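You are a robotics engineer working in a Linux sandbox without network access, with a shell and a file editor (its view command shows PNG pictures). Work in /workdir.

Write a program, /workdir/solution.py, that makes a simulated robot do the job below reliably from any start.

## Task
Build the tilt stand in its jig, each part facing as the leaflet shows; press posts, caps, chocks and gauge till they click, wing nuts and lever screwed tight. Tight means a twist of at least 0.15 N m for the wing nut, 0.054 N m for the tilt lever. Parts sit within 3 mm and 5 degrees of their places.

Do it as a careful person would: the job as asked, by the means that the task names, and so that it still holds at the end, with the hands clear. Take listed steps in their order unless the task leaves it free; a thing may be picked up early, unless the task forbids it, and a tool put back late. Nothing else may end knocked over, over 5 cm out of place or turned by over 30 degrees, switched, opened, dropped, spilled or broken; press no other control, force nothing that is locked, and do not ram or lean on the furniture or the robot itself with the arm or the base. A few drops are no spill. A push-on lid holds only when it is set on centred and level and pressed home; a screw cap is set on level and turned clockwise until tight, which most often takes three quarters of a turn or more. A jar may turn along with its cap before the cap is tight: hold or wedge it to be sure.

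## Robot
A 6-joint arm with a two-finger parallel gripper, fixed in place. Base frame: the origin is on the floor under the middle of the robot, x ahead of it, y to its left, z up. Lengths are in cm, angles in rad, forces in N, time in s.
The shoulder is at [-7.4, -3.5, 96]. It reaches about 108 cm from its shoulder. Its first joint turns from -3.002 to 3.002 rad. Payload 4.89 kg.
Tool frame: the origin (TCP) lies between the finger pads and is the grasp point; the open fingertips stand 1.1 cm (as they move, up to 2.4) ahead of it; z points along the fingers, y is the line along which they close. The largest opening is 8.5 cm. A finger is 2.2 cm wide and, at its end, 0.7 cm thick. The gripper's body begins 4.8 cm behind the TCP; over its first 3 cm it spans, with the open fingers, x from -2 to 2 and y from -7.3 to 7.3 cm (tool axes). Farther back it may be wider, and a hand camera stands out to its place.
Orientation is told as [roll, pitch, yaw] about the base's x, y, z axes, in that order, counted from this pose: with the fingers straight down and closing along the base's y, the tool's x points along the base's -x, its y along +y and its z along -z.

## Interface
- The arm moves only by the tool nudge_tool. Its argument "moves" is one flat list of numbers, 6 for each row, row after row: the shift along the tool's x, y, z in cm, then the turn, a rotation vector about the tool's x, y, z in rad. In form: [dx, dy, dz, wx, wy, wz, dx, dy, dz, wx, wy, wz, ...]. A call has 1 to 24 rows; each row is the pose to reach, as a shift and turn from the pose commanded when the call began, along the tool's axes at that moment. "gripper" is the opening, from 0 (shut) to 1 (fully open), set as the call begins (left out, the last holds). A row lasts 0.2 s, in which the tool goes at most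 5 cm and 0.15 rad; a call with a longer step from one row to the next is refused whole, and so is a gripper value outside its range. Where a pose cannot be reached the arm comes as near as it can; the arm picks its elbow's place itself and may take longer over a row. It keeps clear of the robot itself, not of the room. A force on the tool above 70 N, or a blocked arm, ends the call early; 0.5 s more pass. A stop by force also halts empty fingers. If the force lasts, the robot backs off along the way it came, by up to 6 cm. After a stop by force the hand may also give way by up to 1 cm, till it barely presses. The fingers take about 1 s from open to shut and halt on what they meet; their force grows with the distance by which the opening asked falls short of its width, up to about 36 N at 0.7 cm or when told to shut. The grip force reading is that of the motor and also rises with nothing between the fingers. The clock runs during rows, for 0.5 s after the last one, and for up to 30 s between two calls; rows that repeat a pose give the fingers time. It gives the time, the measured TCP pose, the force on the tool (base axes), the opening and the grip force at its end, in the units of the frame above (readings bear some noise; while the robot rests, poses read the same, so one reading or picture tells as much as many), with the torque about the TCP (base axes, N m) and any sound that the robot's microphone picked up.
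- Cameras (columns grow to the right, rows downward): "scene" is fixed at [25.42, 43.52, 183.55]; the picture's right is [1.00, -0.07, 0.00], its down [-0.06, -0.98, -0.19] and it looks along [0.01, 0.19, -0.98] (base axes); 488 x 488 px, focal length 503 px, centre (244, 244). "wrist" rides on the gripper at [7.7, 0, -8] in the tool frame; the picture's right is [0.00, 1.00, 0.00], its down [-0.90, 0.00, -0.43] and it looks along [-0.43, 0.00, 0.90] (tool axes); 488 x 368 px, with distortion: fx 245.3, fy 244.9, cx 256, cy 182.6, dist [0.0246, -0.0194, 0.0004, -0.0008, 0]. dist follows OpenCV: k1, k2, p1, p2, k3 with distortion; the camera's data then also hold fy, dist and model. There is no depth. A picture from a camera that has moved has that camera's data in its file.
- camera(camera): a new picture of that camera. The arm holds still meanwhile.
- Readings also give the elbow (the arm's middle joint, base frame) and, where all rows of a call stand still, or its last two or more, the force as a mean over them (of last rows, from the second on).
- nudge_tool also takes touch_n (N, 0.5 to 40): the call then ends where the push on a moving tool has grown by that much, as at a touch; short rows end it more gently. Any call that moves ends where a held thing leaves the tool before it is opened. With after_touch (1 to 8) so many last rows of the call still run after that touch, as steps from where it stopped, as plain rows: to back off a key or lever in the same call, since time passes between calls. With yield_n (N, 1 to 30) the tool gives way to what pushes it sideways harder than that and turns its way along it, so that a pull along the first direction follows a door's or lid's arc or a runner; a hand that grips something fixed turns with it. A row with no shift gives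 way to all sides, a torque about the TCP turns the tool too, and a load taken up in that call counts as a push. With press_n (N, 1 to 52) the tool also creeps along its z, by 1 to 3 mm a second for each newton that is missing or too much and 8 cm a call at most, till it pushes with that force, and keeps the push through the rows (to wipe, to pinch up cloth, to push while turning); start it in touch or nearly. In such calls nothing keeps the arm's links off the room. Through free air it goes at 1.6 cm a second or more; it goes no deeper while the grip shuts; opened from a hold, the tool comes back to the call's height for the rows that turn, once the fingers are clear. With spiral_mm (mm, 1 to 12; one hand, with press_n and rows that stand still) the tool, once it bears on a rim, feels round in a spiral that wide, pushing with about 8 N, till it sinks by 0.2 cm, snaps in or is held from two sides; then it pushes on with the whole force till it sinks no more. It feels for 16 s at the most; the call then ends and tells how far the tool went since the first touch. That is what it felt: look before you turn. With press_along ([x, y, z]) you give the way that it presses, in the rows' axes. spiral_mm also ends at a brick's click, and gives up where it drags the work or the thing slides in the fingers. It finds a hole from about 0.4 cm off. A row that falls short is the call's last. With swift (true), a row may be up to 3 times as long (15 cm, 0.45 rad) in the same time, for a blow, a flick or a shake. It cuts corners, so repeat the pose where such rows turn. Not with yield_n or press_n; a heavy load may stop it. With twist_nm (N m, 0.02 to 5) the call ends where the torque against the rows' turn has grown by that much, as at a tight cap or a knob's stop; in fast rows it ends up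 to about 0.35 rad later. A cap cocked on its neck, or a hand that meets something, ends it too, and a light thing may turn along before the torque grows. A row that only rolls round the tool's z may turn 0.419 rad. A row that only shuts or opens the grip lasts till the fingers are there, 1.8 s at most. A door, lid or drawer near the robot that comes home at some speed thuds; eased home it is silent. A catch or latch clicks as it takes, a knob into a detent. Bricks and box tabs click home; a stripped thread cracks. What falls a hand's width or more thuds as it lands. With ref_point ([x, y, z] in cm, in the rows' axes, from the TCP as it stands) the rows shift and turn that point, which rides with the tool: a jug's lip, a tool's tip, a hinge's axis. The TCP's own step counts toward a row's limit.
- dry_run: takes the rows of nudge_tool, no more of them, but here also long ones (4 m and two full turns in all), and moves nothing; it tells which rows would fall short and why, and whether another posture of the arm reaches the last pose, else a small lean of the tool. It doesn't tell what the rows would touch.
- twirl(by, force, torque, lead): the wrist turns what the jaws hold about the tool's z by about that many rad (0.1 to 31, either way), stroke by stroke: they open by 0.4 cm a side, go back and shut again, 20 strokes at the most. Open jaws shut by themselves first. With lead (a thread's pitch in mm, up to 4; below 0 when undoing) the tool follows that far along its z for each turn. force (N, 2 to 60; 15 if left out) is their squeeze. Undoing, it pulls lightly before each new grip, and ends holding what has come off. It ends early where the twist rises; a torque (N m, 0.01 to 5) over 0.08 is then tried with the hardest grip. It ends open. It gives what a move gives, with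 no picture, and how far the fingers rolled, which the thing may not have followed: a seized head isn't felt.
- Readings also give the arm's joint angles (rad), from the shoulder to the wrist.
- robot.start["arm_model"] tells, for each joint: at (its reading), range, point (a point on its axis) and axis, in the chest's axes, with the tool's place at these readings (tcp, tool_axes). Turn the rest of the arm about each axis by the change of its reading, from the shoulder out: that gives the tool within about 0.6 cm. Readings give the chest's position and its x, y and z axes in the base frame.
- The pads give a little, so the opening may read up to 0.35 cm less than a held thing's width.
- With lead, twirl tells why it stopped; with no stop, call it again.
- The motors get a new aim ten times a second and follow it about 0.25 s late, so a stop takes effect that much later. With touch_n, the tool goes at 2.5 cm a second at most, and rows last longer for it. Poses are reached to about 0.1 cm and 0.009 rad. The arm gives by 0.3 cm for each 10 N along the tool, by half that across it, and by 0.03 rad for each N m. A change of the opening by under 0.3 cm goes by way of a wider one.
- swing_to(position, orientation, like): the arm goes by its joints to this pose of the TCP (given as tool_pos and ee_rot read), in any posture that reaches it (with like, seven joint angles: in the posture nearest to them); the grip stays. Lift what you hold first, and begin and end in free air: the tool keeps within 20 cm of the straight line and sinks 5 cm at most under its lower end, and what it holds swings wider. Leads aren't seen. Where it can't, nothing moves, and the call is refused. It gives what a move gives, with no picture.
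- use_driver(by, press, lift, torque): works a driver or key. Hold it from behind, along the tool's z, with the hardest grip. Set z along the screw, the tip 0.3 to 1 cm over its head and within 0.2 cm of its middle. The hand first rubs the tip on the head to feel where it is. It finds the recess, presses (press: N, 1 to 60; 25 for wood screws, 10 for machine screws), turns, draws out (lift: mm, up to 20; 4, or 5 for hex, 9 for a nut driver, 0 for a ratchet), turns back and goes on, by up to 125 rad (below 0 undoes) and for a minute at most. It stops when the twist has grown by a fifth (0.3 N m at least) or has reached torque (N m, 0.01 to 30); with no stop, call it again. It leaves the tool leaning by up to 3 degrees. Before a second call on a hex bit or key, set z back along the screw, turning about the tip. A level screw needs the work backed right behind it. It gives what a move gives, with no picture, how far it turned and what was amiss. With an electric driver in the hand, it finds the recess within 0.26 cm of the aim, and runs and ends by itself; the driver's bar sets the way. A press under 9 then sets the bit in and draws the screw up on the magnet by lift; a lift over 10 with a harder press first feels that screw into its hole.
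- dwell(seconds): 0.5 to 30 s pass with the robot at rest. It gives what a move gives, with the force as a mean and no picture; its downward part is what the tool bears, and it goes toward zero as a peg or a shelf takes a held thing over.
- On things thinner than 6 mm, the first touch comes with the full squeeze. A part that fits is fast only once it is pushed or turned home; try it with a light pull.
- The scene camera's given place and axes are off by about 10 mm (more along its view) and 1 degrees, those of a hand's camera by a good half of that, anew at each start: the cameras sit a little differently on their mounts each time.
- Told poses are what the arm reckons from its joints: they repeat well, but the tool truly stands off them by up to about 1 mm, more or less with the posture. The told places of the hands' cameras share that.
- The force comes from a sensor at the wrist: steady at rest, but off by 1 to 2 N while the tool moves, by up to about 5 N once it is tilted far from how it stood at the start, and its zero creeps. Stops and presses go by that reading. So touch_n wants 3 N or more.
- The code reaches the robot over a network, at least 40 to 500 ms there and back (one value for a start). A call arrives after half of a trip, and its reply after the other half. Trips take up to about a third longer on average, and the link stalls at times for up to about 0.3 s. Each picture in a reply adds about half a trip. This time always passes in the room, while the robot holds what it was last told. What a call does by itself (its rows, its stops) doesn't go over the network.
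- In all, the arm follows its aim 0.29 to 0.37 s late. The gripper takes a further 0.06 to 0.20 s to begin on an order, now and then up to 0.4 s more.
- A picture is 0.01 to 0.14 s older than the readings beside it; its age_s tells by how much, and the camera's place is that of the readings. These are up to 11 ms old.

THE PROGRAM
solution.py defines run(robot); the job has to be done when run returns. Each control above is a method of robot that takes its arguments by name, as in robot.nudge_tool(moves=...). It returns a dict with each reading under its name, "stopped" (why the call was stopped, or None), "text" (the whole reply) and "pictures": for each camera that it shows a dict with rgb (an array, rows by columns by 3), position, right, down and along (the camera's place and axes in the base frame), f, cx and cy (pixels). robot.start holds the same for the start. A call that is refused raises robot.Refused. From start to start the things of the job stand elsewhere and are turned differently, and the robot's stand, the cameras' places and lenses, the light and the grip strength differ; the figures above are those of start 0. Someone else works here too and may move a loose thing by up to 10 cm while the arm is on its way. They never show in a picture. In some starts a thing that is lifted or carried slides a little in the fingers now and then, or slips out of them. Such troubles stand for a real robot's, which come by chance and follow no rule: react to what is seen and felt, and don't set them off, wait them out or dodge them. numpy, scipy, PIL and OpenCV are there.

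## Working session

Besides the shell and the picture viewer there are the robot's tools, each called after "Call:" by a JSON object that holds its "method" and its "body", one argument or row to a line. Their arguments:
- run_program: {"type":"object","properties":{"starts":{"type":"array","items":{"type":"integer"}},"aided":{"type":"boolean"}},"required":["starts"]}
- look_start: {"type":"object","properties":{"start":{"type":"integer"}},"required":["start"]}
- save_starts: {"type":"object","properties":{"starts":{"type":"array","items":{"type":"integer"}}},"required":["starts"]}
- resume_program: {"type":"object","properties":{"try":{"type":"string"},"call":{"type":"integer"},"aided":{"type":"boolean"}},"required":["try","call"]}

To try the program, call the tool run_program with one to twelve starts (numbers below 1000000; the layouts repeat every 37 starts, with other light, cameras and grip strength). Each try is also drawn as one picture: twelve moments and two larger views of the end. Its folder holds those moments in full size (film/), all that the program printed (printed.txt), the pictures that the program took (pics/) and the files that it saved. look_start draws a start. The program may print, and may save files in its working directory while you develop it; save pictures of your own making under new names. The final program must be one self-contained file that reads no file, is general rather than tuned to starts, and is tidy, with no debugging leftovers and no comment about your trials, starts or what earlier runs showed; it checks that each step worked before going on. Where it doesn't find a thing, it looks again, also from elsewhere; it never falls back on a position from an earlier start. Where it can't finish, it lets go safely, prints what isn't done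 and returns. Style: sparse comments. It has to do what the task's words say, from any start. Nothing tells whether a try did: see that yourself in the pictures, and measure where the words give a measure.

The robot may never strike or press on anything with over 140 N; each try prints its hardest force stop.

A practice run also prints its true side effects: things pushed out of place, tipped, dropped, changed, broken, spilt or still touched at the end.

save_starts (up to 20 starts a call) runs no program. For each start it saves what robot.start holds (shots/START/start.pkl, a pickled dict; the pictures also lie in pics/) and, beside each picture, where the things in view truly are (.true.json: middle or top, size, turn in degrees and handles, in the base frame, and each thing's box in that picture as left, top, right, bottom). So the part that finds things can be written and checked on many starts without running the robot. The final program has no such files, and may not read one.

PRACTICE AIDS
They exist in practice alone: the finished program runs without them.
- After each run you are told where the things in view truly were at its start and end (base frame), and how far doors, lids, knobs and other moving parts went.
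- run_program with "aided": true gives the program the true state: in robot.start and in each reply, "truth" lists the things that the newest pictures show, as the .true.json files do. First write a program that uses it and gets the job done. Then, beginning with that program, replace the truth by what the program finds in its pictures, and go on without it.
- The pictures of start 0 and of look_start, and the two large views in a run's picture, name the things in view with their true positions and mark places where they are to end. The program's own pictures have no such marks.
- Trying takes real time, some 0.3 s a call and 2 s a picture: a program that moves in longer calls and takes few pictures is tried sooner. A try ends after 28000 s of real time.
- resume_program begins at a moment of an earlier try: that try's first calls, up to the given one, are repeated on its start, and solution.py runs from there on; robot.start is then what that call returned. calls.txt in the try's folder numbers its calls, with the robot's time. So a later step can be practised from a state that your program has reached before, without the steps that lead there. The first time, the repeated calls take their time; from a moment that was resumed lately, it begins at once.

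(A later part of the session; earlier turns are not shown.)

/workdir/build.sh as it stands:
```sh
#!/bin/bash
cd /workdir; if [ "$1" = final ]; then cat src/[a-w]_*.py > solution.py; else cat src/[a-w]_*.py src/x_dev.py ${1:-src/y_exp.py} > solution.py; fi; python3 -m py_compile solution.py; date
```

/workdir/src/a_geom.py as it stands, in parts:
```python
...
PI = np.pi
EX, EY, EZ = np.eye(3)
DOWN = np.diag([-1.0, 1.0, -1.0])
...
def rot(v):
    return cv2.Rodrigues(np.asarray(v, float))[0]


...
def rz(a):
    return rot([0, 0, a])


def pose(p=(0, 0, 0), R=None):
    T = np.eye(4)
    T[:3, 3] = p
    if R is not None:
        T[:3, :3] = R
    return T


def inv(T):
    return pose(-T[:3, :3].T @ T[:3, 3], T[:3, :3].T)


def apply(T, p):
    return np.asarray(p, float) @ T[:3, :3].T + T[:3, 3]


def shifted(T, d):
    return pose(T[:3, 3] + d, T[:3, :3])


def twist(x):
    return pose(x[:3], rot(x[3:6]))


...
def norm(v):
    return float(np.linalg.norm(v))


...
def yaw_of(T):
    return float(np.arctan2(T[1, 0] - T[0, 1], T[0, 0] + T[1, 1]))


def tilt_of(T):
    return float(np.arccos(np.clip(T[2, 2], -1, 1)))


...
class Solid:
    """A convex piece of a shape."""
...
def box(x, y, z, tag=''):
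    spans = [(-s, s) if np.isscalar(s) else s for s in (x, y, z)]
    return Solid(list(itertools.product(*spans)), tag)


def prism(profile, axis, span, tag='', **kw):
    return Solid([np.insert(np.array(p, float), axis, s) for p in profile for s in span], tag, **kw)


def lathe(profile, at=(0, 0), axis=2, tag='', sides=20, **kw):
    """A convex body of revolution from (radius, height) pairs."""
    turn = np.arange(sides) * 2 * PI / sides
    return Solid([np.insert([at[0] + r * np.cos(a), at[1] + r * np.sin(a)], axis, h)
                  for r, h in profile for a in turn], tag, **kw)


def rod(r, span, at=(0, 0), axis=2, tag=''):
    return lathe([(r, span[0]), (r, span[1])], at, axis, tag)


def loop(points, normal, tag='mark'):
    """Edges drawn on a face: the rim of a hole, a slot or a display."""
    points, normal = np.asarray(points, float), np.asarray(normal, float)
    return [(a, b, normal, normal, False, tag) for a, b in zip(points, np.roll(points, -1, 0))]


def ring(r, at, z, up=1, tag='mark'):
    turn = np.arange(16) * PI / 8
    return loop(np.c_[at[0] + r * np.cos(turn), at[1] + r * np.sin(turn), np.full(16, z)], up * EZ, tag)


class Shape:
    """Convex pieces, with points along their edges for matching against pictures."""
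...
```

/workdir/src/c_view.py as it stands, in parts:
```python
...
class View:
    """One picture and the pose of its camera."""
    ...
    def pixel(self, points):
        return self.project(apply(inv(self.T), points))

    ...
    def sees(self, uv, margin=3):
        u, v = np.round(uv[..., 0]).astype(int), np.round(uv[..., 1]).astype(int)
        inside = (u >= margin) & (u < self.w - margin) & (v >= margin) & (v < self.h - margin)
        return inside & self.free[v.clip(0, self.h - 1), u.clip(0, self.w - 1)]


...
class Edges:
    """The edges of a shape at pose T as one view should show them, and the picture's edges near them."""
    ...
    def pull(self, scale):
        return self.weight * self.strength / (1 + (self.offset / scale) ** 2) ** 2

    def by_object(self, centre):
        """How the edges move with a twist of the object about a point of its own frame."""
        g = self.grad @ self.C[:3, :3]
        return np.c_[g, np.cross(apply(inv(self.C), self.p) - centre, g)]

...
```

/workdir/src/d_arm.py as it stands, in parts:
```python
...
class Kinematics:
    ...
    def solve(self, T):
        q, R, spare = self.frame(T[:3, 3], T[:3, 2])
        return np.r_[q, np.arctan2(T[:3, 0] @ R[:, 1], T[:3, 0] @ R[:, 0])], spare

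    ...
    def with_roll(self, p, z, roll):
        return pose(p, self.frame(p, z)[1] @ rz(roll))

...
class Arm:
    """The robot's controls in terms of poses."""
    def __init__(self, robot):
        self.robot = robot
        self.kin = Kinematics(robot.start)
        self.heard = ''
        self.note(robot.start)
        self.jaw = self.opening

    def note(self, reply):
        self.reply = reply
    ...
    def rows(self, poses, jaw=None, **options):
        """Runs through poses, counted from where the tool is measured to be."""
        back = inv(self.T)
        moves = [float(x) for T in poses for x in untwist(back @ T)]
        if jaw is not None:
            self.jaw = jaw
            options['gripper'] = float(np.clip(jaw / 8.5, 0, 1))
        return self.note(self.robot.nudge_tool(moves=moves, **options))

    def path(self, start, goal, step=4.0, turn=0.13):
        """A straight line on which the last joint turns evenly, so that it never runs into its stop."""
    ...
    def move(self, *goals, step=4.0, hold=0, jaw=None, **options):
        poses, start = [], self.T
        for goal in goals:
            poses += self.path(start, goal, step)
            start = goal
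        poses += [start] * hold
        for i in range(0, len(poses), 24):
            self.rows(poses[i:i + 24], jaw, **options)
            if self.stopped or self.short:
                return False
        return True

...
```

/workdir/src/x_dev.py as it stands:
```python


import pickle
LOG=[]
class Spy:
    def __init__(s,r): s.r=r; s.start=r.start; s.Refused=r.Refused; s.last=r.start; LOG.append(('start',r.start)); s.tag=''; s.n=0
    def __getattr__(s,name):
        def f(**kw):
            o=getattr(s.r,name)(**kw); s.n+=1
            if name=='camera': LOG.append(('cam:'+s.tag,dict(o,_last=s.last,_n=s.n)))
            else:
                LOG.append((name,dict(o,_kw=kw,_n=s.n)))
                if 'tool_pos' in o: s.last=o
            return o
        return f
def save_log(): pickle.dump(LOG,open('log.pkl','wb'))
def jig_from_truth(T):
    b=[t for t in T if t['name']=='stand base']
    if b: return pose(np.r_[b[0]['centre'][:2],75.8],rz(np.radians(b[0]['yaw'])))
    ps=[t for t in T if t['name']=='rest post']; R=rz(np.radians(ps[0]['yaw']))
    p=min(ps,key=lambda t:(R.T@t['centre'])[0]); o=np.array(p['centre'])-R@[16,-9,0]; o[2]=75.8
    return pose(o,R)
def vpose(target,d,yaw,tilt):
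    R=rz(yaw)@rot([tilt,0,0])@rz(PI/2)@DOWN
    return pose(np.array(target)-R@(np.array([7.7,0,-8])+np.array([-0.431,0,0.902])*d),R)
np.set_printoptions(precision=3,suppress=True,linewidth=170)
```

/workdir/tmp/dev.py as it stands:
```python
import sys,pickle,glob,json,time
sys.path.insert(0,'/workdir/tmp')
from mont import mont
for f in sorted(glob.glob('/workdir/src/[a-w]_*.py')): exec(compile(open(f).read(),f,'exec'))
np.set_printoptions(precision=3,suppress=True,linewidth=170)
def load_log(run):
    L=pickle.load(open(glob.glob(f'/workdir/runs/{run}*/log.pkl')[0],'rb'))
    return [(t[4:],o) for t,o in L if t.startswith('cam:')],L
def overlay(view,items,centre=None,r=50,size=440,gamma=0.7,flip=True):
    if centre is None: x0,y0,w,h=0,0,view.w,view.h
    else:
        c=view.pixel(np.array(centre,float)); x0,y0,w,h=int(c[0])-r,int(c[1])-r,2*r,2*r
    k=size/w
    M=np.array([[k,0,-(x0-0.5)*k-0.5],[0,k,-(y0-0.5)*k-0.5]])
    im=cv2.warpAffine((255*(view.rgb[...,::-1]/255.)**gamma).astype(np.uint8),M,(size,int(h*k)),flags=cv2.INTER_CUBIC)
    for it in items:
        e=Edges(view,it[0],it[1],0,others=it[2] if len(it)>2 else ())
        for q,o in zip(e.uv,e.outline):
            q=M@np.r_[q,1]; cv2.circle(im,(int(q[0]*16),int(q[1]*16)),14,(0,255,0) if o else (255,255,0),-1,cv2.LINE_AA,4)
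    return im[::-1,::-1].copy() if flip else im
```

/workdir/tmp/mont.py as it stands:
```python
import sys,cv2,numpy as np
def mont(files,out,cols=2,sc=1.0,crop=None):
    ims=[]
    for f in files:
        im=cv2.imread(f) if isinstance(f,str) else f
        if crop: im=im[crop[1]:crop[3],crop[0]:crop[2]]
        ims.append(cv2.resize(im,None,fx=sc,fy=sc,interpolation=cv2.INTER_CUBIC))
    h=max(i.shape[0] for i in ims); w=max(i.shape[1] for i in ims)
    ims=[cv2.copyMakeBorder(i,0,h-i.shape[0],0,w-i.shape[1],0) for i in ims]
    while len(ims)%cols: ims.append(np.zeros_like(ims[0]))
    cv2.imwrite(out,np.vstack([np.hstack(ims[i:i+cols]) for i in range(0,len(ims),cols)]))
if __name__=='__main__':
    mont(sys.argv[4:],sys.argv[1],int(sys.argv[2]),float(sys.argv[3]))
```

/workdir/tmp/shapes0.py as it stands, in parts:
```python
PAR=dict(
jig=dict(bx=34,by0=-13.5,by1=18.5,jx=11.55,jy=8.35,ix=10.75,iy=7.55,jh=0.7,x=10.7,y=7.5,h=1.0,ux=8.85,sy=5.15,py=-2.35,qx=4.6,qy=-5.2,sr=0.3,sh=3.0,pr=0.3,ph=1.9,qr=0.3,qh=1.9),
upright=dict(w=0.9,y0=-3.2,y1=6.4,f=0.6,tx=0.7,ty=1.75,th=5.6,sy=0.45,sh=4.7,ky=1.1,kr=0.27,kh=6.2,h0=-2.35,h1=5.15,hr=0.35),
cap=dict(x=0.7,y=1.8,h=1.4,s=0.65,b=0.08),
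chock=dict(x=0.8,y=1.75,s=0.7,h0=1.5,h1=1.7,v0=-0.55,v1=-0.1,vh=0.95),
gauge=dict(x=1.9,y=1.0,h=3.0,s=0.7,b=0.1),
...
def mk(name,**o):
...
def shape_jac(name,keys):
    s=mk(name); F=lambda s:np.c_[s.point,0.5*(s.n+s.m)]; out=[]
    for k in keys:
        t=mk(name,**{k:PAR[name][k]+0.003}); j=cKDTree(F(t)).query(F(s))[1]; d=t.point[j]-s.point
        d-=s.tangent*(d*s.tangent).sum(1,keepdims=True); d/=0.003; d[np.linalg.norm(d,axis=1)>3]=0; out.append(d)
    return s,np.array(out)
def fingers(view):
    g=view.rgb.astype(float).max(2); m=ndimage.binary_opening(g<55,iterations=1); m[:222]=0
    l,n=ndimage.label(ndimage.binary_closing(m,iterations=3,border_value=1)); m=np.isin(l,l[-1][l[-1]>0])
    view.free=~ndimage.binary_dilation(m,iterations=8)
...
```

View /workdir/tmp/a.png

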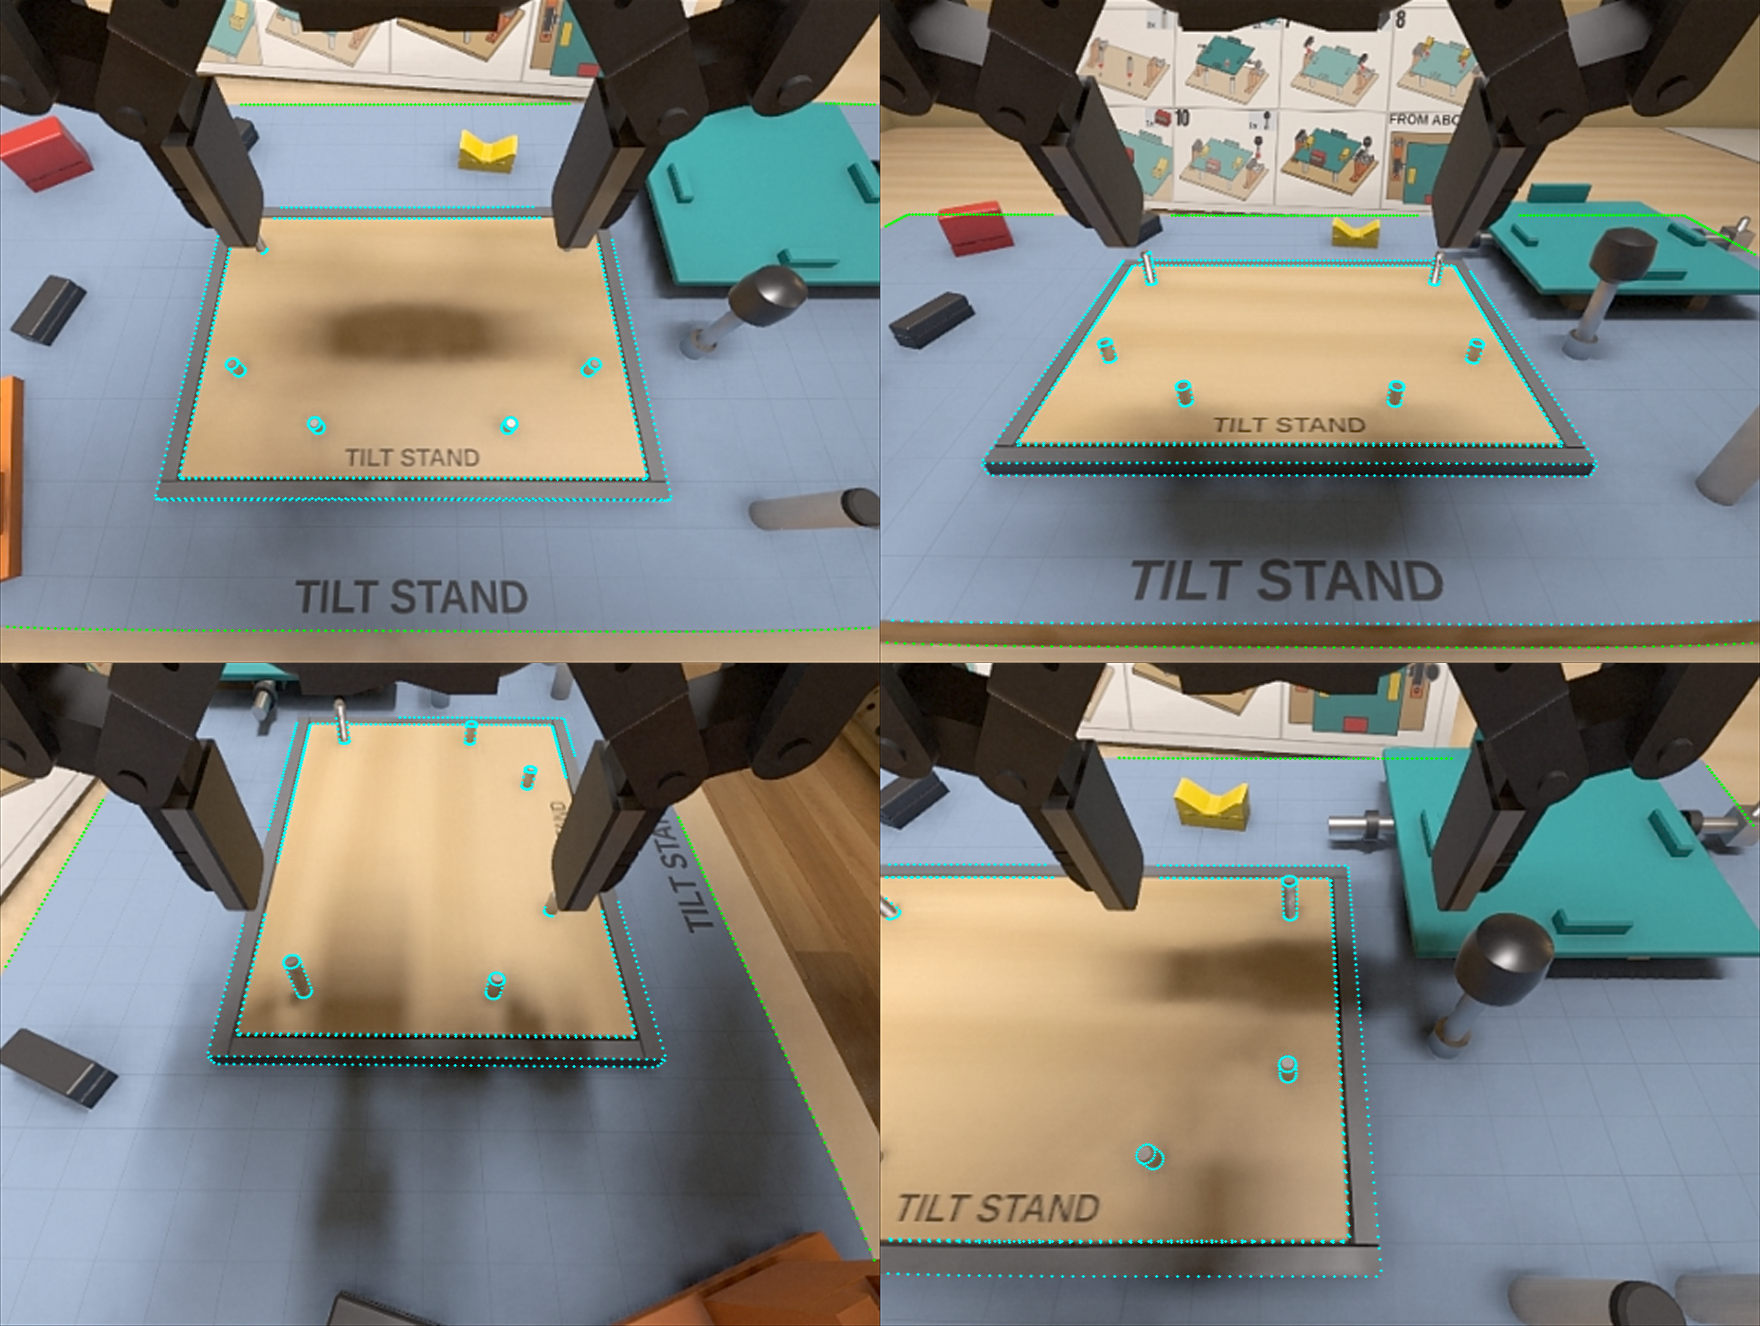

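```bash
cd /workdir; cat >> tmp/shapes0.py <<'E'
X0=pose([7.49,0,-7.53],np.c_[[0,1,0],[-0.9025,0,-0.4307],[-0.4307,0,0.9025]])
def views13():
    V=[]
    for run in ('006','007','004'):
        C,L=load_log(run)
        for t,o in C:
            if t in('leaf','jaw'): continue
            v=View(o['pictures']['wrist']); fingers(v); v.tag=t; v.f=v.f*0.996
            v.told=shifted(v.told,[-0.012,0.059,-0.046]); v.mount=twist(np.array([-0.289,-0.126,-1.816,0.005,-0.003,-0.002])); V.append(v)
    return V
def fit_shape(name,T,V,fixed=(),maxd=26,reaches=(4,3,2.5,2,2,1.5,1.5,1.5,1.5),others=()):
    s=mk(name); c=apply(T,s.centre)
    V=[v for v in V if norm(v.T[:3,3]-c)<maxd and v.sees(v.pixel(c),15) and apply(inv(v.T),c)[2]>5]
    keys=[k for k in PAR[name] if k not in fixed]; D0=[np.zeros(3) for v in V]
    for it,reach in enumerate(reaches):
        ks=keys if it>1 else []
        s,D=shape_jac(name,ks); n=len(V)*3+6+len(ks); H=np.zeros((n,n)); g=np.zeros(n); rr=[]
        for i,v in enumerate(V):
            e=Edges(v,s,T@pose(D0[i]),reach,others=others)
            if not len(e.idx): continue
            A=np.zeros((len(e.idx),n)); B=e.by_object(s.centre); A[:,3*i:3*i+3]=B[:,:3]; A[:,3*len(V):3*len(V)+6]=B
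            if ks: A[:,-len(ks):]=np.einsum('kni,ni->nk',D[:,e.idx],B[:,:3])
            w=e.pull(reach/3); H+=A.T@(A*w[:,None]); g+=A.T@(w*e.offset); rr.append(np.median(abs(e.offset)))
        pr=np.r_[np.full(3*len(V),300),[1,1,1,3e3,3e3,1],[30]*len(ks)]; g[:3*len(V)]-=300*np.ravel(D0)
        x=np.linalg.solve(H+np.diag(pr),g)
        for i in range(len(V)): D0[i]=D0[i]+x[3*i:3*i+3]
        T=T@pose(s.centre)@twist(x[3*len(V):3*len(V)+6])@pose(-s.centre)
        for k,d in zip(ks,x[len(x)-len(ks):]): PAR[name][k]+=d
    print(name,len(V),np.round(np.median(rr),2),T[:3,3],np.degrees([yaw_of(T),tilt_of(T)]),{k:round(float(v),2) for k,v in PAR[name].items()})
    s=mk(name); o=np.argsort([norm(v.T[:3,3]-c) for v in V])
    return [overlay(V[i],[(s,T@pose(D0[i]))],c,int(s.radius*250/norm(V[i].T[:3,3]-c)*1.1)+2) for i in o]
E
cat > tmp/t.py <<'E'
exec(open('/workdir/tmp/dev.py').read()); exec(open('/workdir/tmp/shapes0.py').read())
V=views13()
def P(name,c,yaw,flip=False):
    R=rz(np.radians(yaw))@(rot([0,PI,0]) if flip else np.eye(3)); return pose(np.array(c)-R@mk(name).centre,R)
ims=[]
ims+=fit_shape('upright',P('upright',[-6,49.7,77.1],119),V,('y0','y1','w','kh'))[:4]
ims+=fit_shape('chock',P('chock',[38.7,74.3,76.65],82),V,('h1',))[:2]
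ims+=fit_shape('nut',P('nut',[13.6,45.8,74.95],-66),V,('top',))[:2]
ims+=fit_shape('nut',P('nut',[2.3,61.9,76.75],44),V,('top',))[:2]
ims+=fit_shape('lever',P('lever',[48.9,60.8,79.2],0),V,('h',))[:2]
fit_shape('cap',P('cap',[22,75.2,76.5],-23),V)
fit_shape('gauge',P('gauge',[10.7,73.5,77.3],-149),V)
fit_shape('washer',P('washer',[8.2,57.7,76.85],0),V)
fit_shape('post',P('post',[50,52.5,78.5],0),V)
ims+=fit_shape('platform',P('platform',[55.3,70.4,78.0],0),V,('y0','y1','ar'),maxd=30)[:4]
mont(ims,'tmp/a.png',4)
E
python3 tmp/t.py
```

```text
upright 5 0.24 [-4.628 50.609 73.91 ] [119.461   0.067] {'w': 0.9, 'y0': -3.2, 'y1': 6.4, 'f': 0.74, 'tx': 0.69, 'ty': 1.76, 'th': 5.57, 'sy': 0.45, 'sh': 4.56, 'ky': 1.0, 'kr': 0.23, 'kh': 6.2, 'h0': -2.32, 'h1': 5.2, 'hr': 0.33}
chock 5 0.23 [38.706 74.447 75.697] [81.841  0.205] {'x': 0.8, 'y': 1.76, 's': 0.7, 'h0': 1.69, 'h1': 1.7, 'v0': -0.36, 'v1': -0.2, 'vh': 0.96}
nut 4 0.15 [13.577 45.879 73.913] [-66.18    0.083] {'r': 0.71, 'h': 1.0, 't': 0.2, 'a0': 0.21, 'x1': 1.59, 'z1': 0.91, 'z2': 1.61, 'x3': 1.31, 'x4': 0.89, 'z5': 1.13, 'top': 1.9, 'hr': 0.32}
nut 4 0.14 [ 2.257 62.01  75.69 ] [43.388  0.351] {'r': 0.7, 'h': 1.01, 't': 0.2, 'a0': 0.2, 'x1': 1.59, 'z1': 0.89, 'z2': 1.58, 'x3': 1.31, 'x4': 0.9, 'z5': 1.18, 'top': 1.9, 'hr': 0.32}
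lever 14 0.18 [48.89  60.883 75.701] [-1.728  0.082] {'r0': 0.65, 'h0': 1.11, 'r1': 0.4, 'k0': 4.88, 'kr0': 1.09, 'k1': 5.13, 'kr': 1.11, 'k2': 6.16, 'kr3': 0.83, 'h': 6.8}
cap 4 0.13 [21.993 75.317 75.679] [-22.787   0.459] {'x': 0.68, 'y': 1.77, 'h': 1.33, 's': 0.65, 'b': 0.08}
gauge 7 0.17 [10.695 73.579 75.676] [-148.568    0.544] {'x': 1.86, 'y': 0.96, 'h': 2.94, 's': 0.7, 'b': 0.1}
washer 6 0.12 [ 8.184 57.794 76.597] [0.602 0.27 ] {'r': 0.91, 'h': 0.31, 'hr': 0.32}
post 8 0.11 [49.975 52.595 75.674] [-3.177  0.055] {'r': 0.64, 'h': 5.32, 's': 5.1}
platform 10 0.24 [54.481 72.077 77.156] [-0.074  0.035] {'x': 6.77, 'y0': -8.4, 'y1': 5.2, 'z0': 0.45, 'z1': 0.83, 'hx': 2.19, 'hy': 4.66, 'hz': 2.22, 'cx0': 4.97, 'cx1': 5.58, 'cy0': -3.27, 'cy1': -0.75, 'cz': 1.49, 'gx': 1.31, 'gy0': -7.54, 'gy1': -6.89, 'gz': 1.56, 'ar': 0.4, 'a0': -9.8, 'c0': 7.44, 'c1': 8.03, 'cr': 0.67, 'u0': 9.97, 'u1': 11.39, 'uy': 0.7, 'uz': 0.66, 'sx': 10.69, 'sr': 0.26, 'sz': 1.75}
```

View /workdir/tmp/a.png

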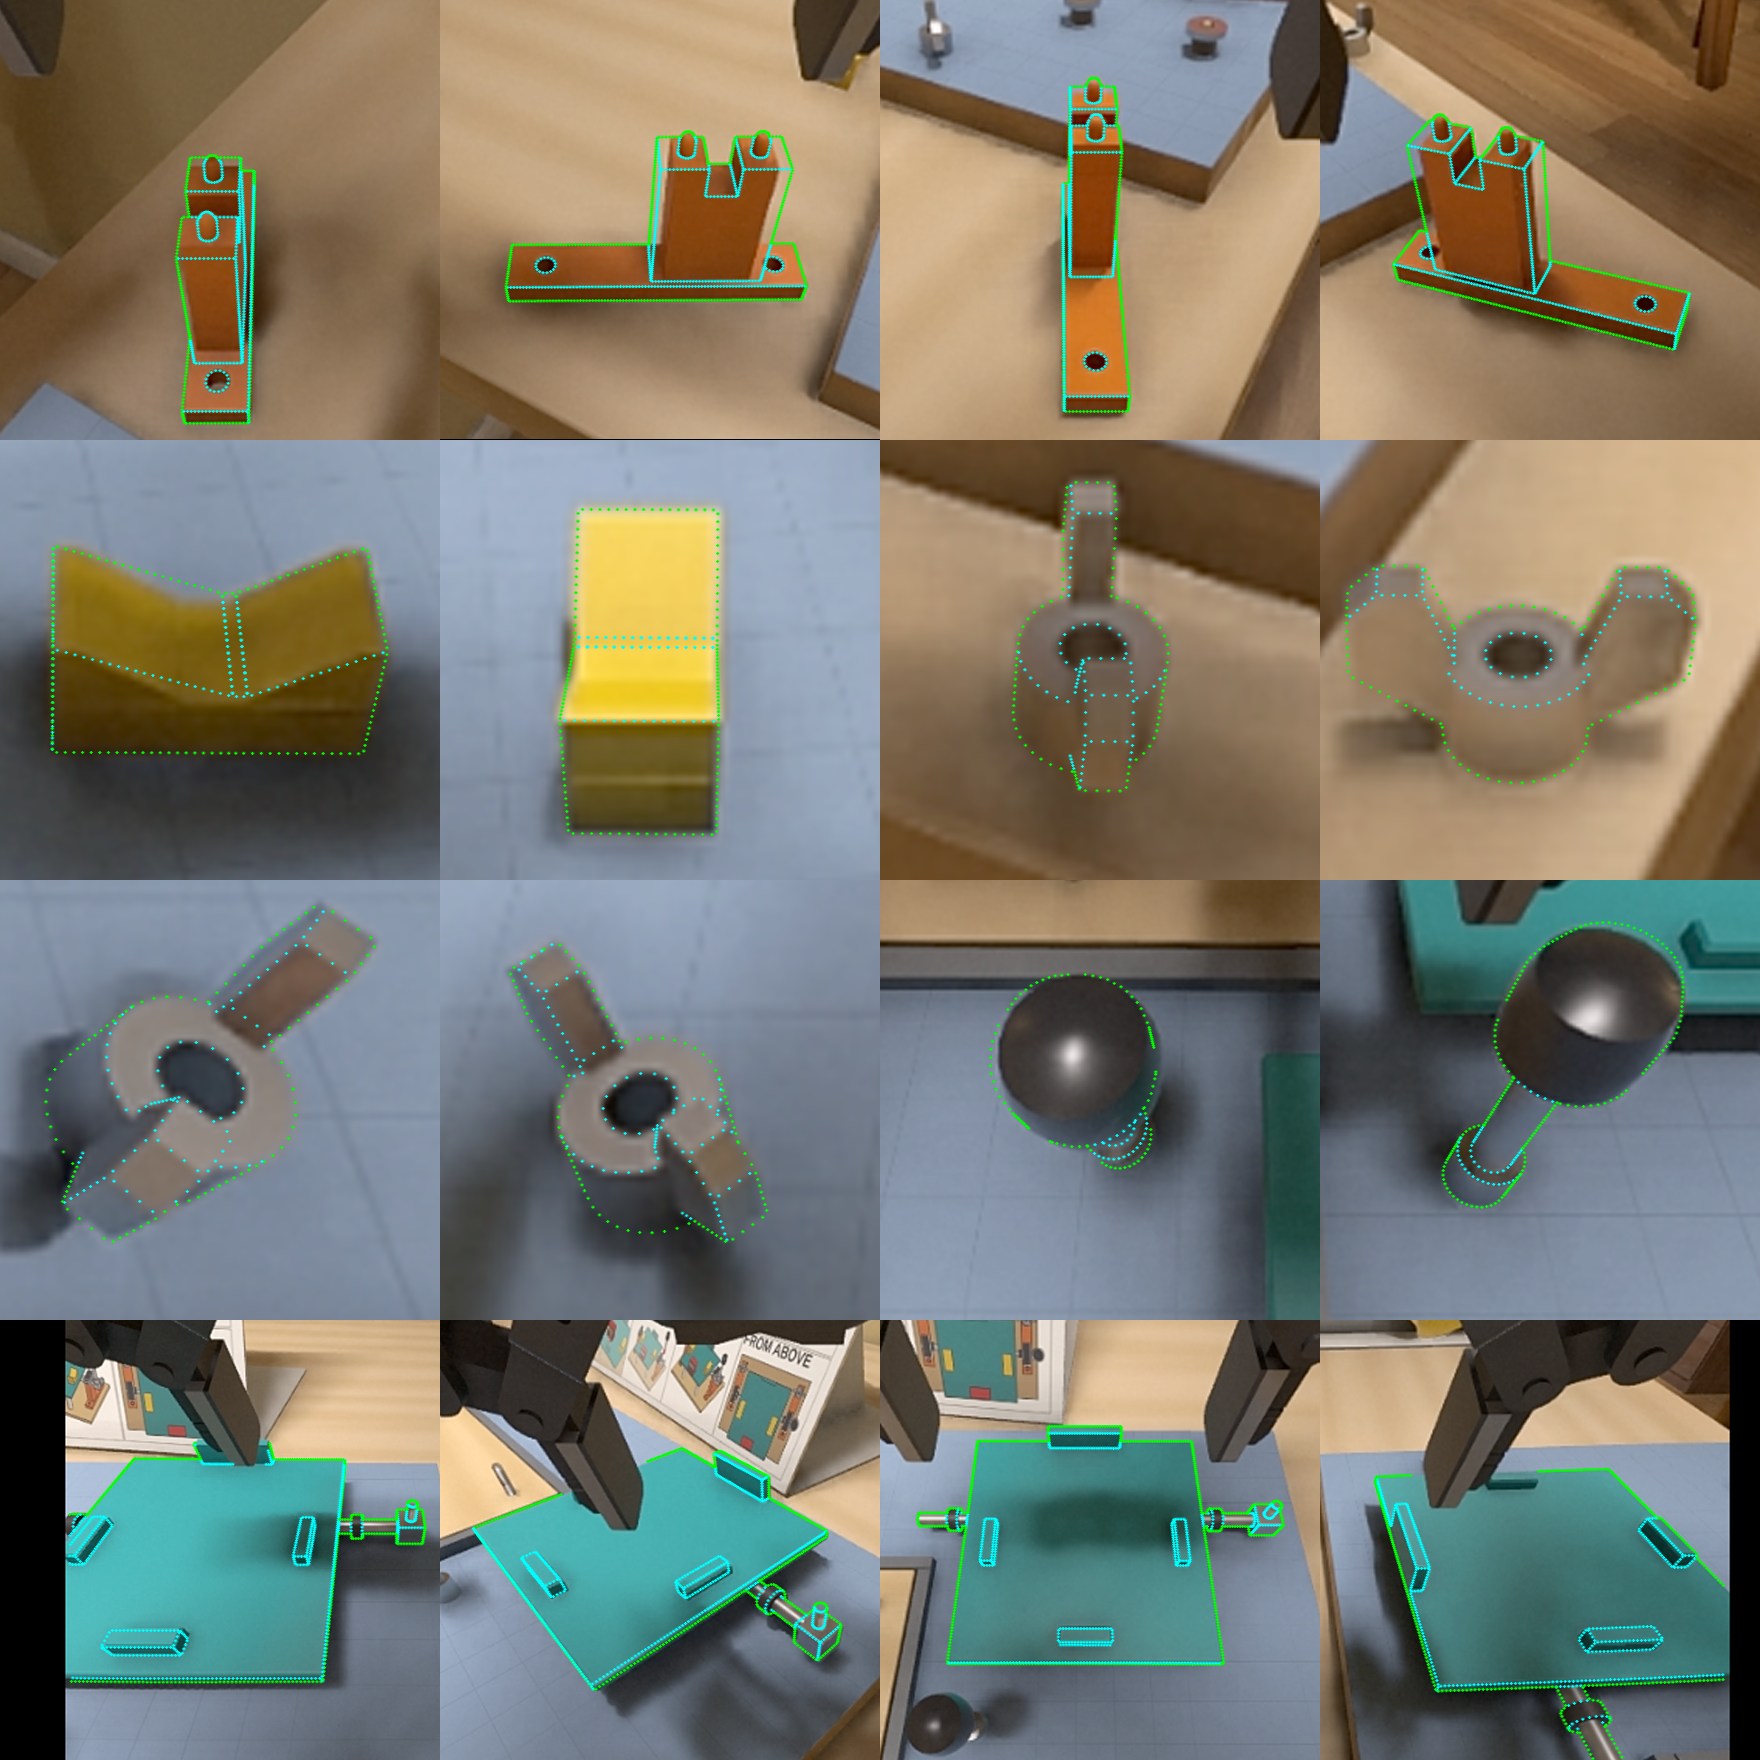

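```bash
cd /workdir; cat > tmp/t.py <<'E'
exec(open('/workdir/tmp/dev.py').read()); exec(open('/workdir/tmp/shapes0.py').read())
V=views13()
def P(name,c,yaw,flip=False):
    R=rz(np.radians(yaw))@(rot([0,PI,0]) if flip else np.eye(3)); return pose(np.array(c)-R@mk(name).centre,R)
ims=[]
PAR['upright'].update(ty=1.5,f=0.7,ky=1.0,kr=0.23,sh=4.55)
PAR['chock'].update(h0=1.7,v0=-0.25,v1=0.25,vh=0.9)
ims+=fit_shape('upright',P('upright',[-6,49.7,77.05],119),V,('y0','y1','w','kh'))[1:4:2]
ims+=fit_shape('chock',P('chock',[38.7,74.35,76.6],82),V,('h1',))[:1]
v=[v for v in V if v.tag=='chockdown']
T=P('chock',[-3.6,65.95,74.8],176,True)
s=mk('chock'); s=Shape(s.solids,loop([(-.35,-1.3,0),(.35,-1.3,0),(.35,1.3,0),(-.35,1.3,0)],-EZ),step=0.1)
ims+=[overlay(x,[(s,T)],T[:3,3],36) for x in v]
ims+=fit_shape('cap',P('cap',[22,75.25,76.45],-23),V,('h','x','y'))[:1]
PAR['lever'].update(r0=.65,r1=.4,k0=4.9,kr0=1.12,k1=5.0,kr=1.13,k2=6.3,kr3=0.7)
ims+=fit_shape('lever',P('lever',[48.9,60.8,79.15],0),V,('h',))[2:4]
C,L=load_log('007'); J=[o for t,o in C if t=='jaw']
mount=twist(np.array([-0.297,-0.112,-1.843,0.005,-0.002,-0.002]))
print(X0@mount)
mont(ims,'tmp/a.png',4)
def tip(w): return 2.47-5.715+np.sqrt(5.715**2-(w/2-0.55)**2)
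ims=[]
for o in J[::2]+J[3:4]:
    v=View(o['pictures']['wrist']); v.f*=0.996; v.told=X0; v.mount=mount; w=o['_last']['opening']; t=tip(w)
    S=Shape([box(1.1,(s*w/2,s*(w/2+0.7)),(t-3.75,t)) for s in (-1,1)],step=0.15)
    ims.append(overlay(v,[(S,np.eye(4))],size=880,gamma=0.5,flip=False)[330:])
mont(ims,'tmp/b.png',2)
E
python3 tmp/t.py
```

```text
upright 5 0.17 [-4.621 50.613 73.911] [119.463   0.038] {'w': 0.9, 'y0': -3.2, 'y1': 6.4, 'f': 0.74, 'tx': 0.7, 'ty': 1.39, 'th': 5.57, 'sy': 0.44, 'sh': 4.54, 'ky': 1.0, 'kr': 0.23, 'kh': 6.2, 'h0': -2.32, 'h1': 5.2, 'hr': 0.33}
chock 5 0.17 [38.705 74.443 75.704] [81.704  0.827] {'x': 0.81, 'y': 1.75, 's': 0.7, 'h0': 1.69, 'h1': 1.7, 'v0': -0.29, 'v1': 0.3, 'vh': 0.89}
cap 4 0.19 [22.042 75.421 75.488] [-22.829   0.973] {'x': 0.7, 'y': 1.8, 'h': 1.4, 's': 0.65, 'b': 0.08}
lever 14 0.18 [48.894 60.889 75.695] [1.366 0.119] {'r0': 0.65, 'h0': 1.11, 'r1': 0.4, 'k0': 4.87, 'kr0': 1.08, 'k1': 5.12, 'kr': 1.1, 'k2': 6.36, 'kr3': 0.66, 'h': 6.8}
[[ 0.001 -0.905 -0.426  8.385]
 [ 1.     0.002 -0.002 -0.297]
 [ 0.003 -0.426  0.905 -9.145]
 [ 0.     0.     0.     1.   ]]
```

View /workdir/tmp/a.png

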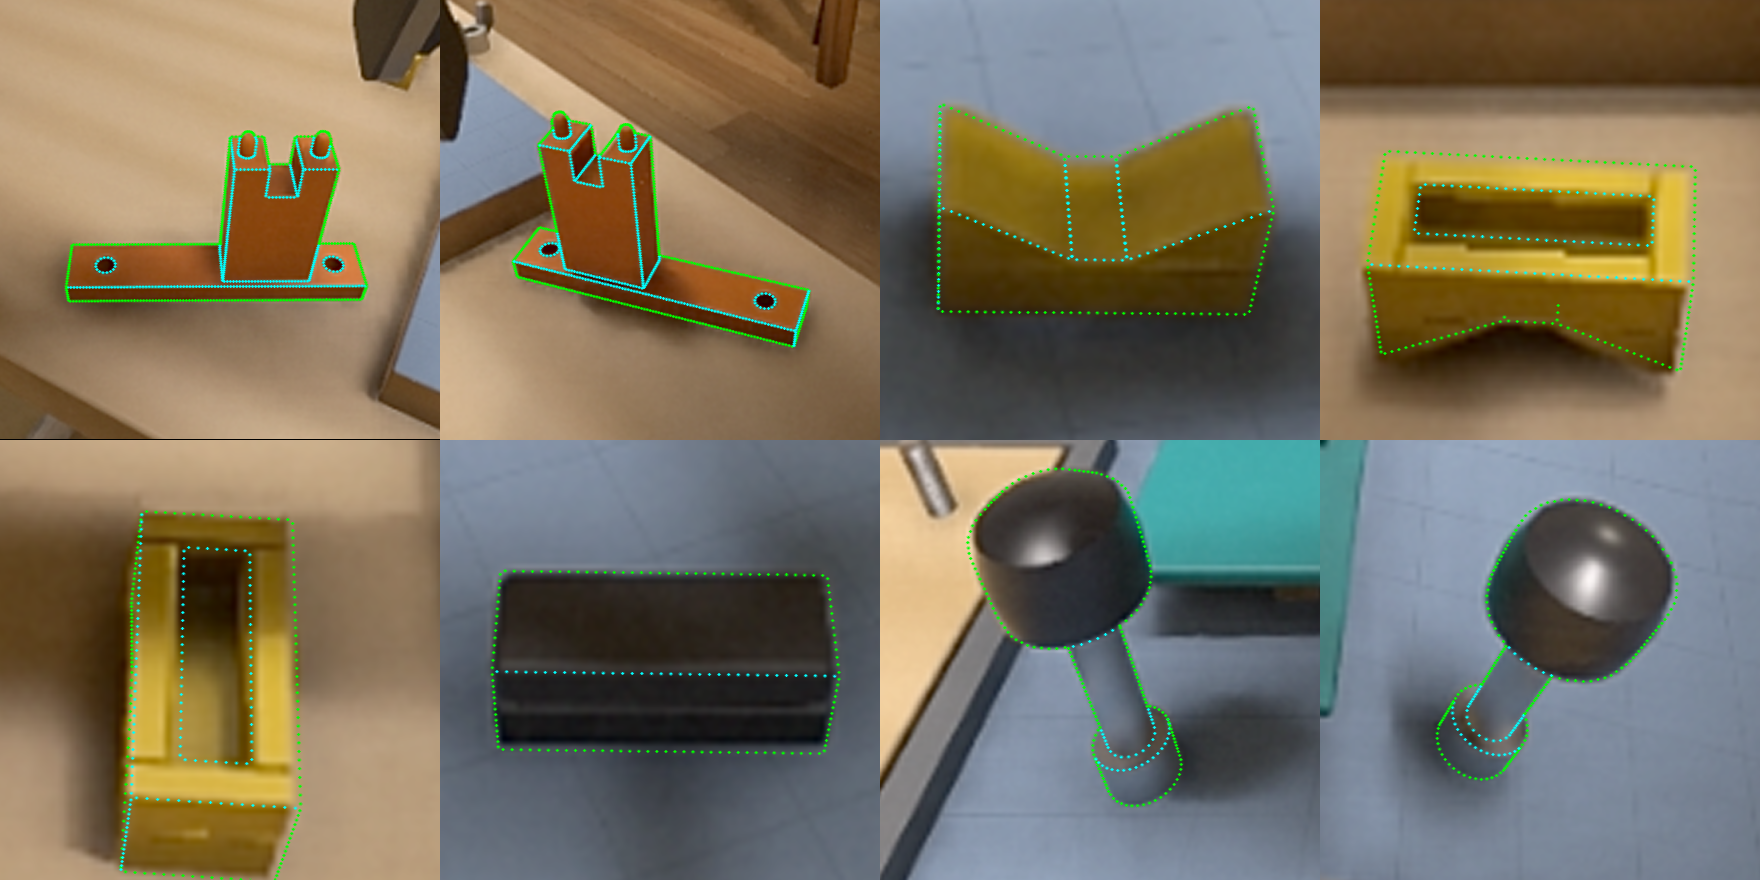

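View /workdir/tmp/b.png

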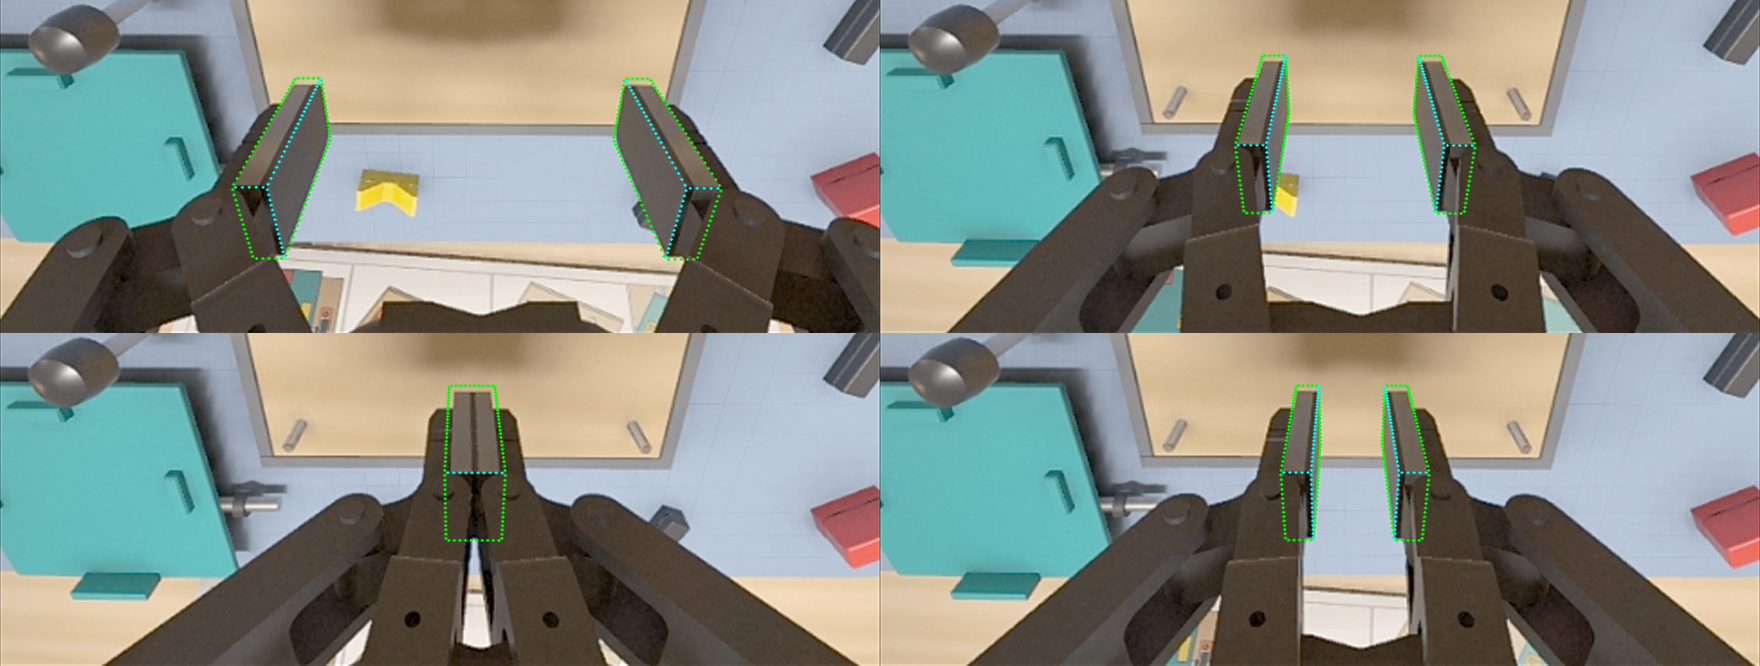

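```bash
cd /workdir; cat > src/b_parts.py <<'E'


# ---------------------------------------------------------------- the kit

SIDES = (-1, 1)
TABLE, BASE_TOP, FOOT_TOP, FORK_TOP, AXLE, DECK = -1.8, 0.8, 1.5, 6.4, 5.8, 6.6
BEARING_X, STUD_Y, PIN_Y = 8.85, 5.2, -2.3


def rounded_block(x, y, h, bevel):
    return Solid([(sx * (x - i), sy * (y - i), z) for sx in SIDES for sy in SIDES
                  for i, z in ((0, 0), (0, h - bevel), (bevel, h))])


def rectangle(x, y, z):
    return [(-x, -y, z), (x, -y, z), (x, y, z), (-x, y, z)]


JIG = Shape(
    [box(34, (-13.5, 18.5), (TABLE, 0), 'board'), box(10.7, 7.5, (0, BASE_TOP), 'base')]
    + [box(11.6, (s * 7.6, s * 8.4), (0, 0.78), 'rim') for s in SIDES]
    + [box((s * 10.8, s * 11.6), 7.6, (0, 0.78), 'rim') for s in SIDES]
    + [rod(0.29, (BASE_TOP, top), (s * x, y), tag='pin') for s in SIDES
       for x, y, top in ((BEARING_X, STUD_Y, 2.95), (BEARING_X, PIN_Y, 1.8), (4.53, -5.2, 1.77))], step=0.3)

SHAPES = {
    'upright': Shape(
        [box(0.9, (-3.2, 6.4), (0, 0.73), 'foot'), box(0.7, 1.4, (0.73, 4.58))]
        + [box(0.7, (s * 0.44, s * 1.4), (4.58, 5.6)) for s in SIDES]
        + [lathe([(0.23, 5.6), (0.23, 6.0), (0.13, 6.2)], (0, s), sides=12, outline_only=True) for s in SIDES],
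        [e for y in (PIN_Y, STUD_Y) for e in ring(0.33, (0, y), 0.73) + ring(0.33, (0, y), 0, -1)], 0.15),
    'washer': Shape([rod(0.9, (0, 0.3))], ring(0.32, (0, 0), 0.3) + ring(0.32, (0, 0), 0, -1), 0.1),
    'nut': Shape(
        [rod(0.7, (0, 1.0))]
        + [prism([(s * x, z) for x, z in ((0.6, 0.2), (1.6, 0.9), (1.6, 1.6), (1.3, 1.9), (0.9, 1.9), (0.55, 1.0))],
                 1, (-0.2, 0.2)) for s in SIDES],
        ring(0.32, (0, 0), 1.0) + ring(0.32, (0, 0), 0, -1), 0.1),
    'post': Shape([rod(0.645, (0, 5.38))], step=0.15),
    'platform': Shape(
        [box(6.78, (-8.39, 5.19), (0.41, 0.8), 'plate'), box(2.2, (4.62, 5.19), (0.8, 2.25), 'handle'),
         box(1.3, (-7.51, -6.89), (0.8, 1.48), 'rib'), rod(0.4, (-9.8, 10.0), axis=0, tag='axle'),
         box((10.0, 11.4), 0.7, (-0.7, 0.67), 'hub'), rod(0.26, (0.67, 1.73), (10.7, 0), tag='hub')]
        + [box((s * 4.99, s * 5.59), (-3.26, -0.74), (0.8, 1.45), 'rib') for s in SIDES]
        + [rod(0.68, (s * 7.44, s * 8.03), axis=0, tag='axle') for s in SIDES], step=0.25),
    'cap': Shape([box(0.685, 1.78, (0, 1.36))], step=0.1),
    'chock': Shape(
        [box(0.8, 0.3, (0, 0.9))]
        + [prism([(s * 1.75, 0), (s * 0.3, 0), (s * 0.3, 0.9), (s * 1.75, 1.7)], 0, (-0.8, 0.8)) for s in SIDES],
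        loop(rectangle(0.38, 1.32, 0), -EZ), 0.1),
    'gauge': Shape([box(1.87, 0.97, (0, 2.96))], step=0.12),
    'lever': Shape(
        [rod(0.65, (0, 1.1)), rod(0.4, (1.1, 4.88)),
         lathe([(1.08, 4.88), (1.11, 5.1), (1.1, 6.36), (0.66, 6.78)], tag='knob', outline_only=True)], step=0.12),
}


def reach_of_tips(opening):
    """How far the fingertips stand ahead of the TCP."""
    return np.sqrt(5.715 ** 2 - (opening / 2 - 0.55) ** 2) - 3.245
E
python3 - <<'E'
import re
s=open('/workdir/src/d_arm.py').read()
s=s.replace('''        self.note(robot.start)
        self.jaw = self.opening
''','''        self.note(robot.start)
        self.aim = self.T
        self.jaw = self.opening
''')
s=s.replace('''        """Runs through poses, counted from where the tool is measured to be."""
        back = inv(self.T)
''','''        back = inv(self.aim)
''')
s=s.replace('''        return self.note(self.robot.nudge_tool(moves=moves, **options))
''','''        self.note(self.robot.nudge_tool(moves=moves, **options))
        self.aim = self.T if self.stopped or self.short or 'press_n' in options or 'yield_n' in options else poses[-1]
''')
s=s.replace("poses, start = [], self.T","poses, start = [], self.aim")
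open('/workdir/src/d_arm.py','w').write(s)
E
cat >> src/x_dev.py <<'E'
import time
KNOWN=('clock','tool_pos','ee_rot','force','torque','opening','gripper_force','joint angles','elbow','joints allow','chest','mean force')
def brief(o,J=np.eye(4)):
    T=inv(J)@pose(o['tool_pos'],Rotation.from_euler('xyz',o['ee_rot']).as_matrix()@DOWN)
    ex=[l for l in o['text'].split('\n') if not l.startswith(KNOWN)]
    return f"t{o['clock']} p{T[:3,3].round(2)} q6 {o['joint angles'][6]} F{(J[:3,:3].T@o.get('mean force',o['force'])).round(1)} M{(J[:3,:3].T@o['torque']).round(3)} w{o['opening']} g{o['gripper_force']} {' | '.join(ex)}"
E
cat > src/m_common.txt <<'E'
def run(robot):
    robot=Spy(robot); a=Arm(robot); t0=time.time()
    J=pose([34,66.5,75.8]); Ji=inv(J)
    def P(x,y,tip,w,yaw): return J@pose([x,y,tip+reach_of_tips(w)],rz(yaw)@DOWN)
    def say(s=''): print(robot.n,s,brief(a.reply,J),f'[{time.time()-t0:.0f}]')
    def up(z=14): a.move(shifted(a.aim,[0,0,max(0,75.8+z-a.aim[2,3])]))
    def to(T,d=1.5,**k):
        z=max(T[2,3]+d,88)
        a.move(shifted(a.aim,[0,0,max(0,z-a.aim[2,3])]),shifted(T,[0,0,z-T[2,3]]),shifted(T,[0,0,d]),hold=1,**k)
    def truth(*names):
        o=robot.camera(camera='wrist')
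        for t in o['truth']:
            if t['name'].split()[-1] in names: print('    ',t['name'],apply(Ji,t['centre']).round(2),t['yaw'],t['tilt'])
    def pick(T,w,pre=1.5):
        to(T,2.5,jaw=w+pre); a.move(T,step=1,hold=1); a.move(a.aim,jaw=0); say('grip'); up(); say('lifted')
    def down(d,f=4,**k): a.move(shifted(a.aim,[0,0,-d]),step=0.15,touch_n=f,**k); say('down')
    def press(f,n=6,**k): a.rows([a.aim]*n,press_n=f,**k); say(f'press{f}')
    def release(w): a.move(a.aim,jaw=w); up()
    def pc(name,c,yaw): 
        R=rz(np.radians(yaw)); return np.array(c)-R@SHAPES[name].centre-J[:3,3]
    try:
E
python3 -c "
import json
for th in json.load(open('/workdir/shots/11/pics/000_scene.true.json'))['things']: print('  ',th['name'].ljust(16),th['centre'],th['yaw'],th['tilt'])"
```

```text
   bearing upright  [33.2, 50.7, 77.1] -84.0 0
   thick washer     [8.2, 56.5, 76.8] 0.0 0
   bearing upright  [11.7, 80.3, 78.9] -156.0 0
   thick washer     [8.2, 62.7, 76.8] 0.0 0
   tilt platform    [55.3, 75.4, 78.0] 0.0 0
   wing nut         [20.9, 53.8, 76.7] -78.0 0
   rest post        [50.0, 57.5, 78.5] 0.0 0
   wing nut         [3.3, 82.6, 76.7] -75.0 0
   rest post        [55.0, 57.5, 78.5] 0.0 0
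   bearing cap      [10.8, 50.6, 74.7] 88.0 0
   wheel chock      [-2.9, 75.3, 74.8] -92.0 0
   bearing cap      [2.0, 55.4, 76.5] -139.0 0
   wheel chock      [27.5, 56.5, 76.6] 97.0 0
   angle gauge      [22.1, 79.3, 77.3] -165.0 0
   tilt lever       [58.9, 63.2, 79.2] 164.0 0
   stand base       [34.0, 66.5, 77.3] 0.0 0
```

```bash
cd /workdir; cat > src/m1.txt <<'E'
        for c,yaw,sx in (([33.2,50.7,77.1],-84,1),([11.7,80.3,78.9],-156,-1)):
            p=pc('upright',c,yaw)
            pick(P(p[0],p[1],p[2]+3.3,1.4,np.radians(yaw)-PI/2),1.4); truth('upright')
            to(P(sx*8.85,0,3.3+3.2,1.4,-PI/2),0); say('hover'); truth('upright')
            down(2.7)
            if a.T[2,3]-75.8-reach_of_tips(1.4)-3.3>1.0: press(12,spiral_mm=4)
            press(10); release(3); truth('upright')
        for y,sx in ((-10,1),(-3.8,-1)):
            pick(P(-25.8,y,0.55,1.8,-PI/2),1.8); truth('washer')
            to(P(sx*8.85,5.2,3.2-0.35,1.8,-PI/2),0); say('hover'); truth('washer')
            down(1.3)
            release(2.6); truth('washer')
        p=pc('nut',[20.9,53.8,76.75],-78)
        pick(P(p[0],p[1],1.2,0.4,np.radians(-78)),0.4); truth('nut')
        T=P(8.85,5.2,3.3+1.2,0.4,0); T=a.kin.with_roll(T[:3,3],-EZ,-2.9)
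        to(T,0); say('hover'); truth('nut')
        down(1.6); truth('nut')
        for k in range(5):
            a.rows([a.aim@pose(R=rz(0.29*i)) for i in range(1,5)],press_n=4,twist_nm=0.2); say('turn'); truth('nut')
            if a.stopped: break
    finally: save_log()
E
cat src/m_common.txt src/m1.txt > src/y_exp.py; ./build.sh
```

```text
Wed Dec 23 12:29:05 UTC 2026
```

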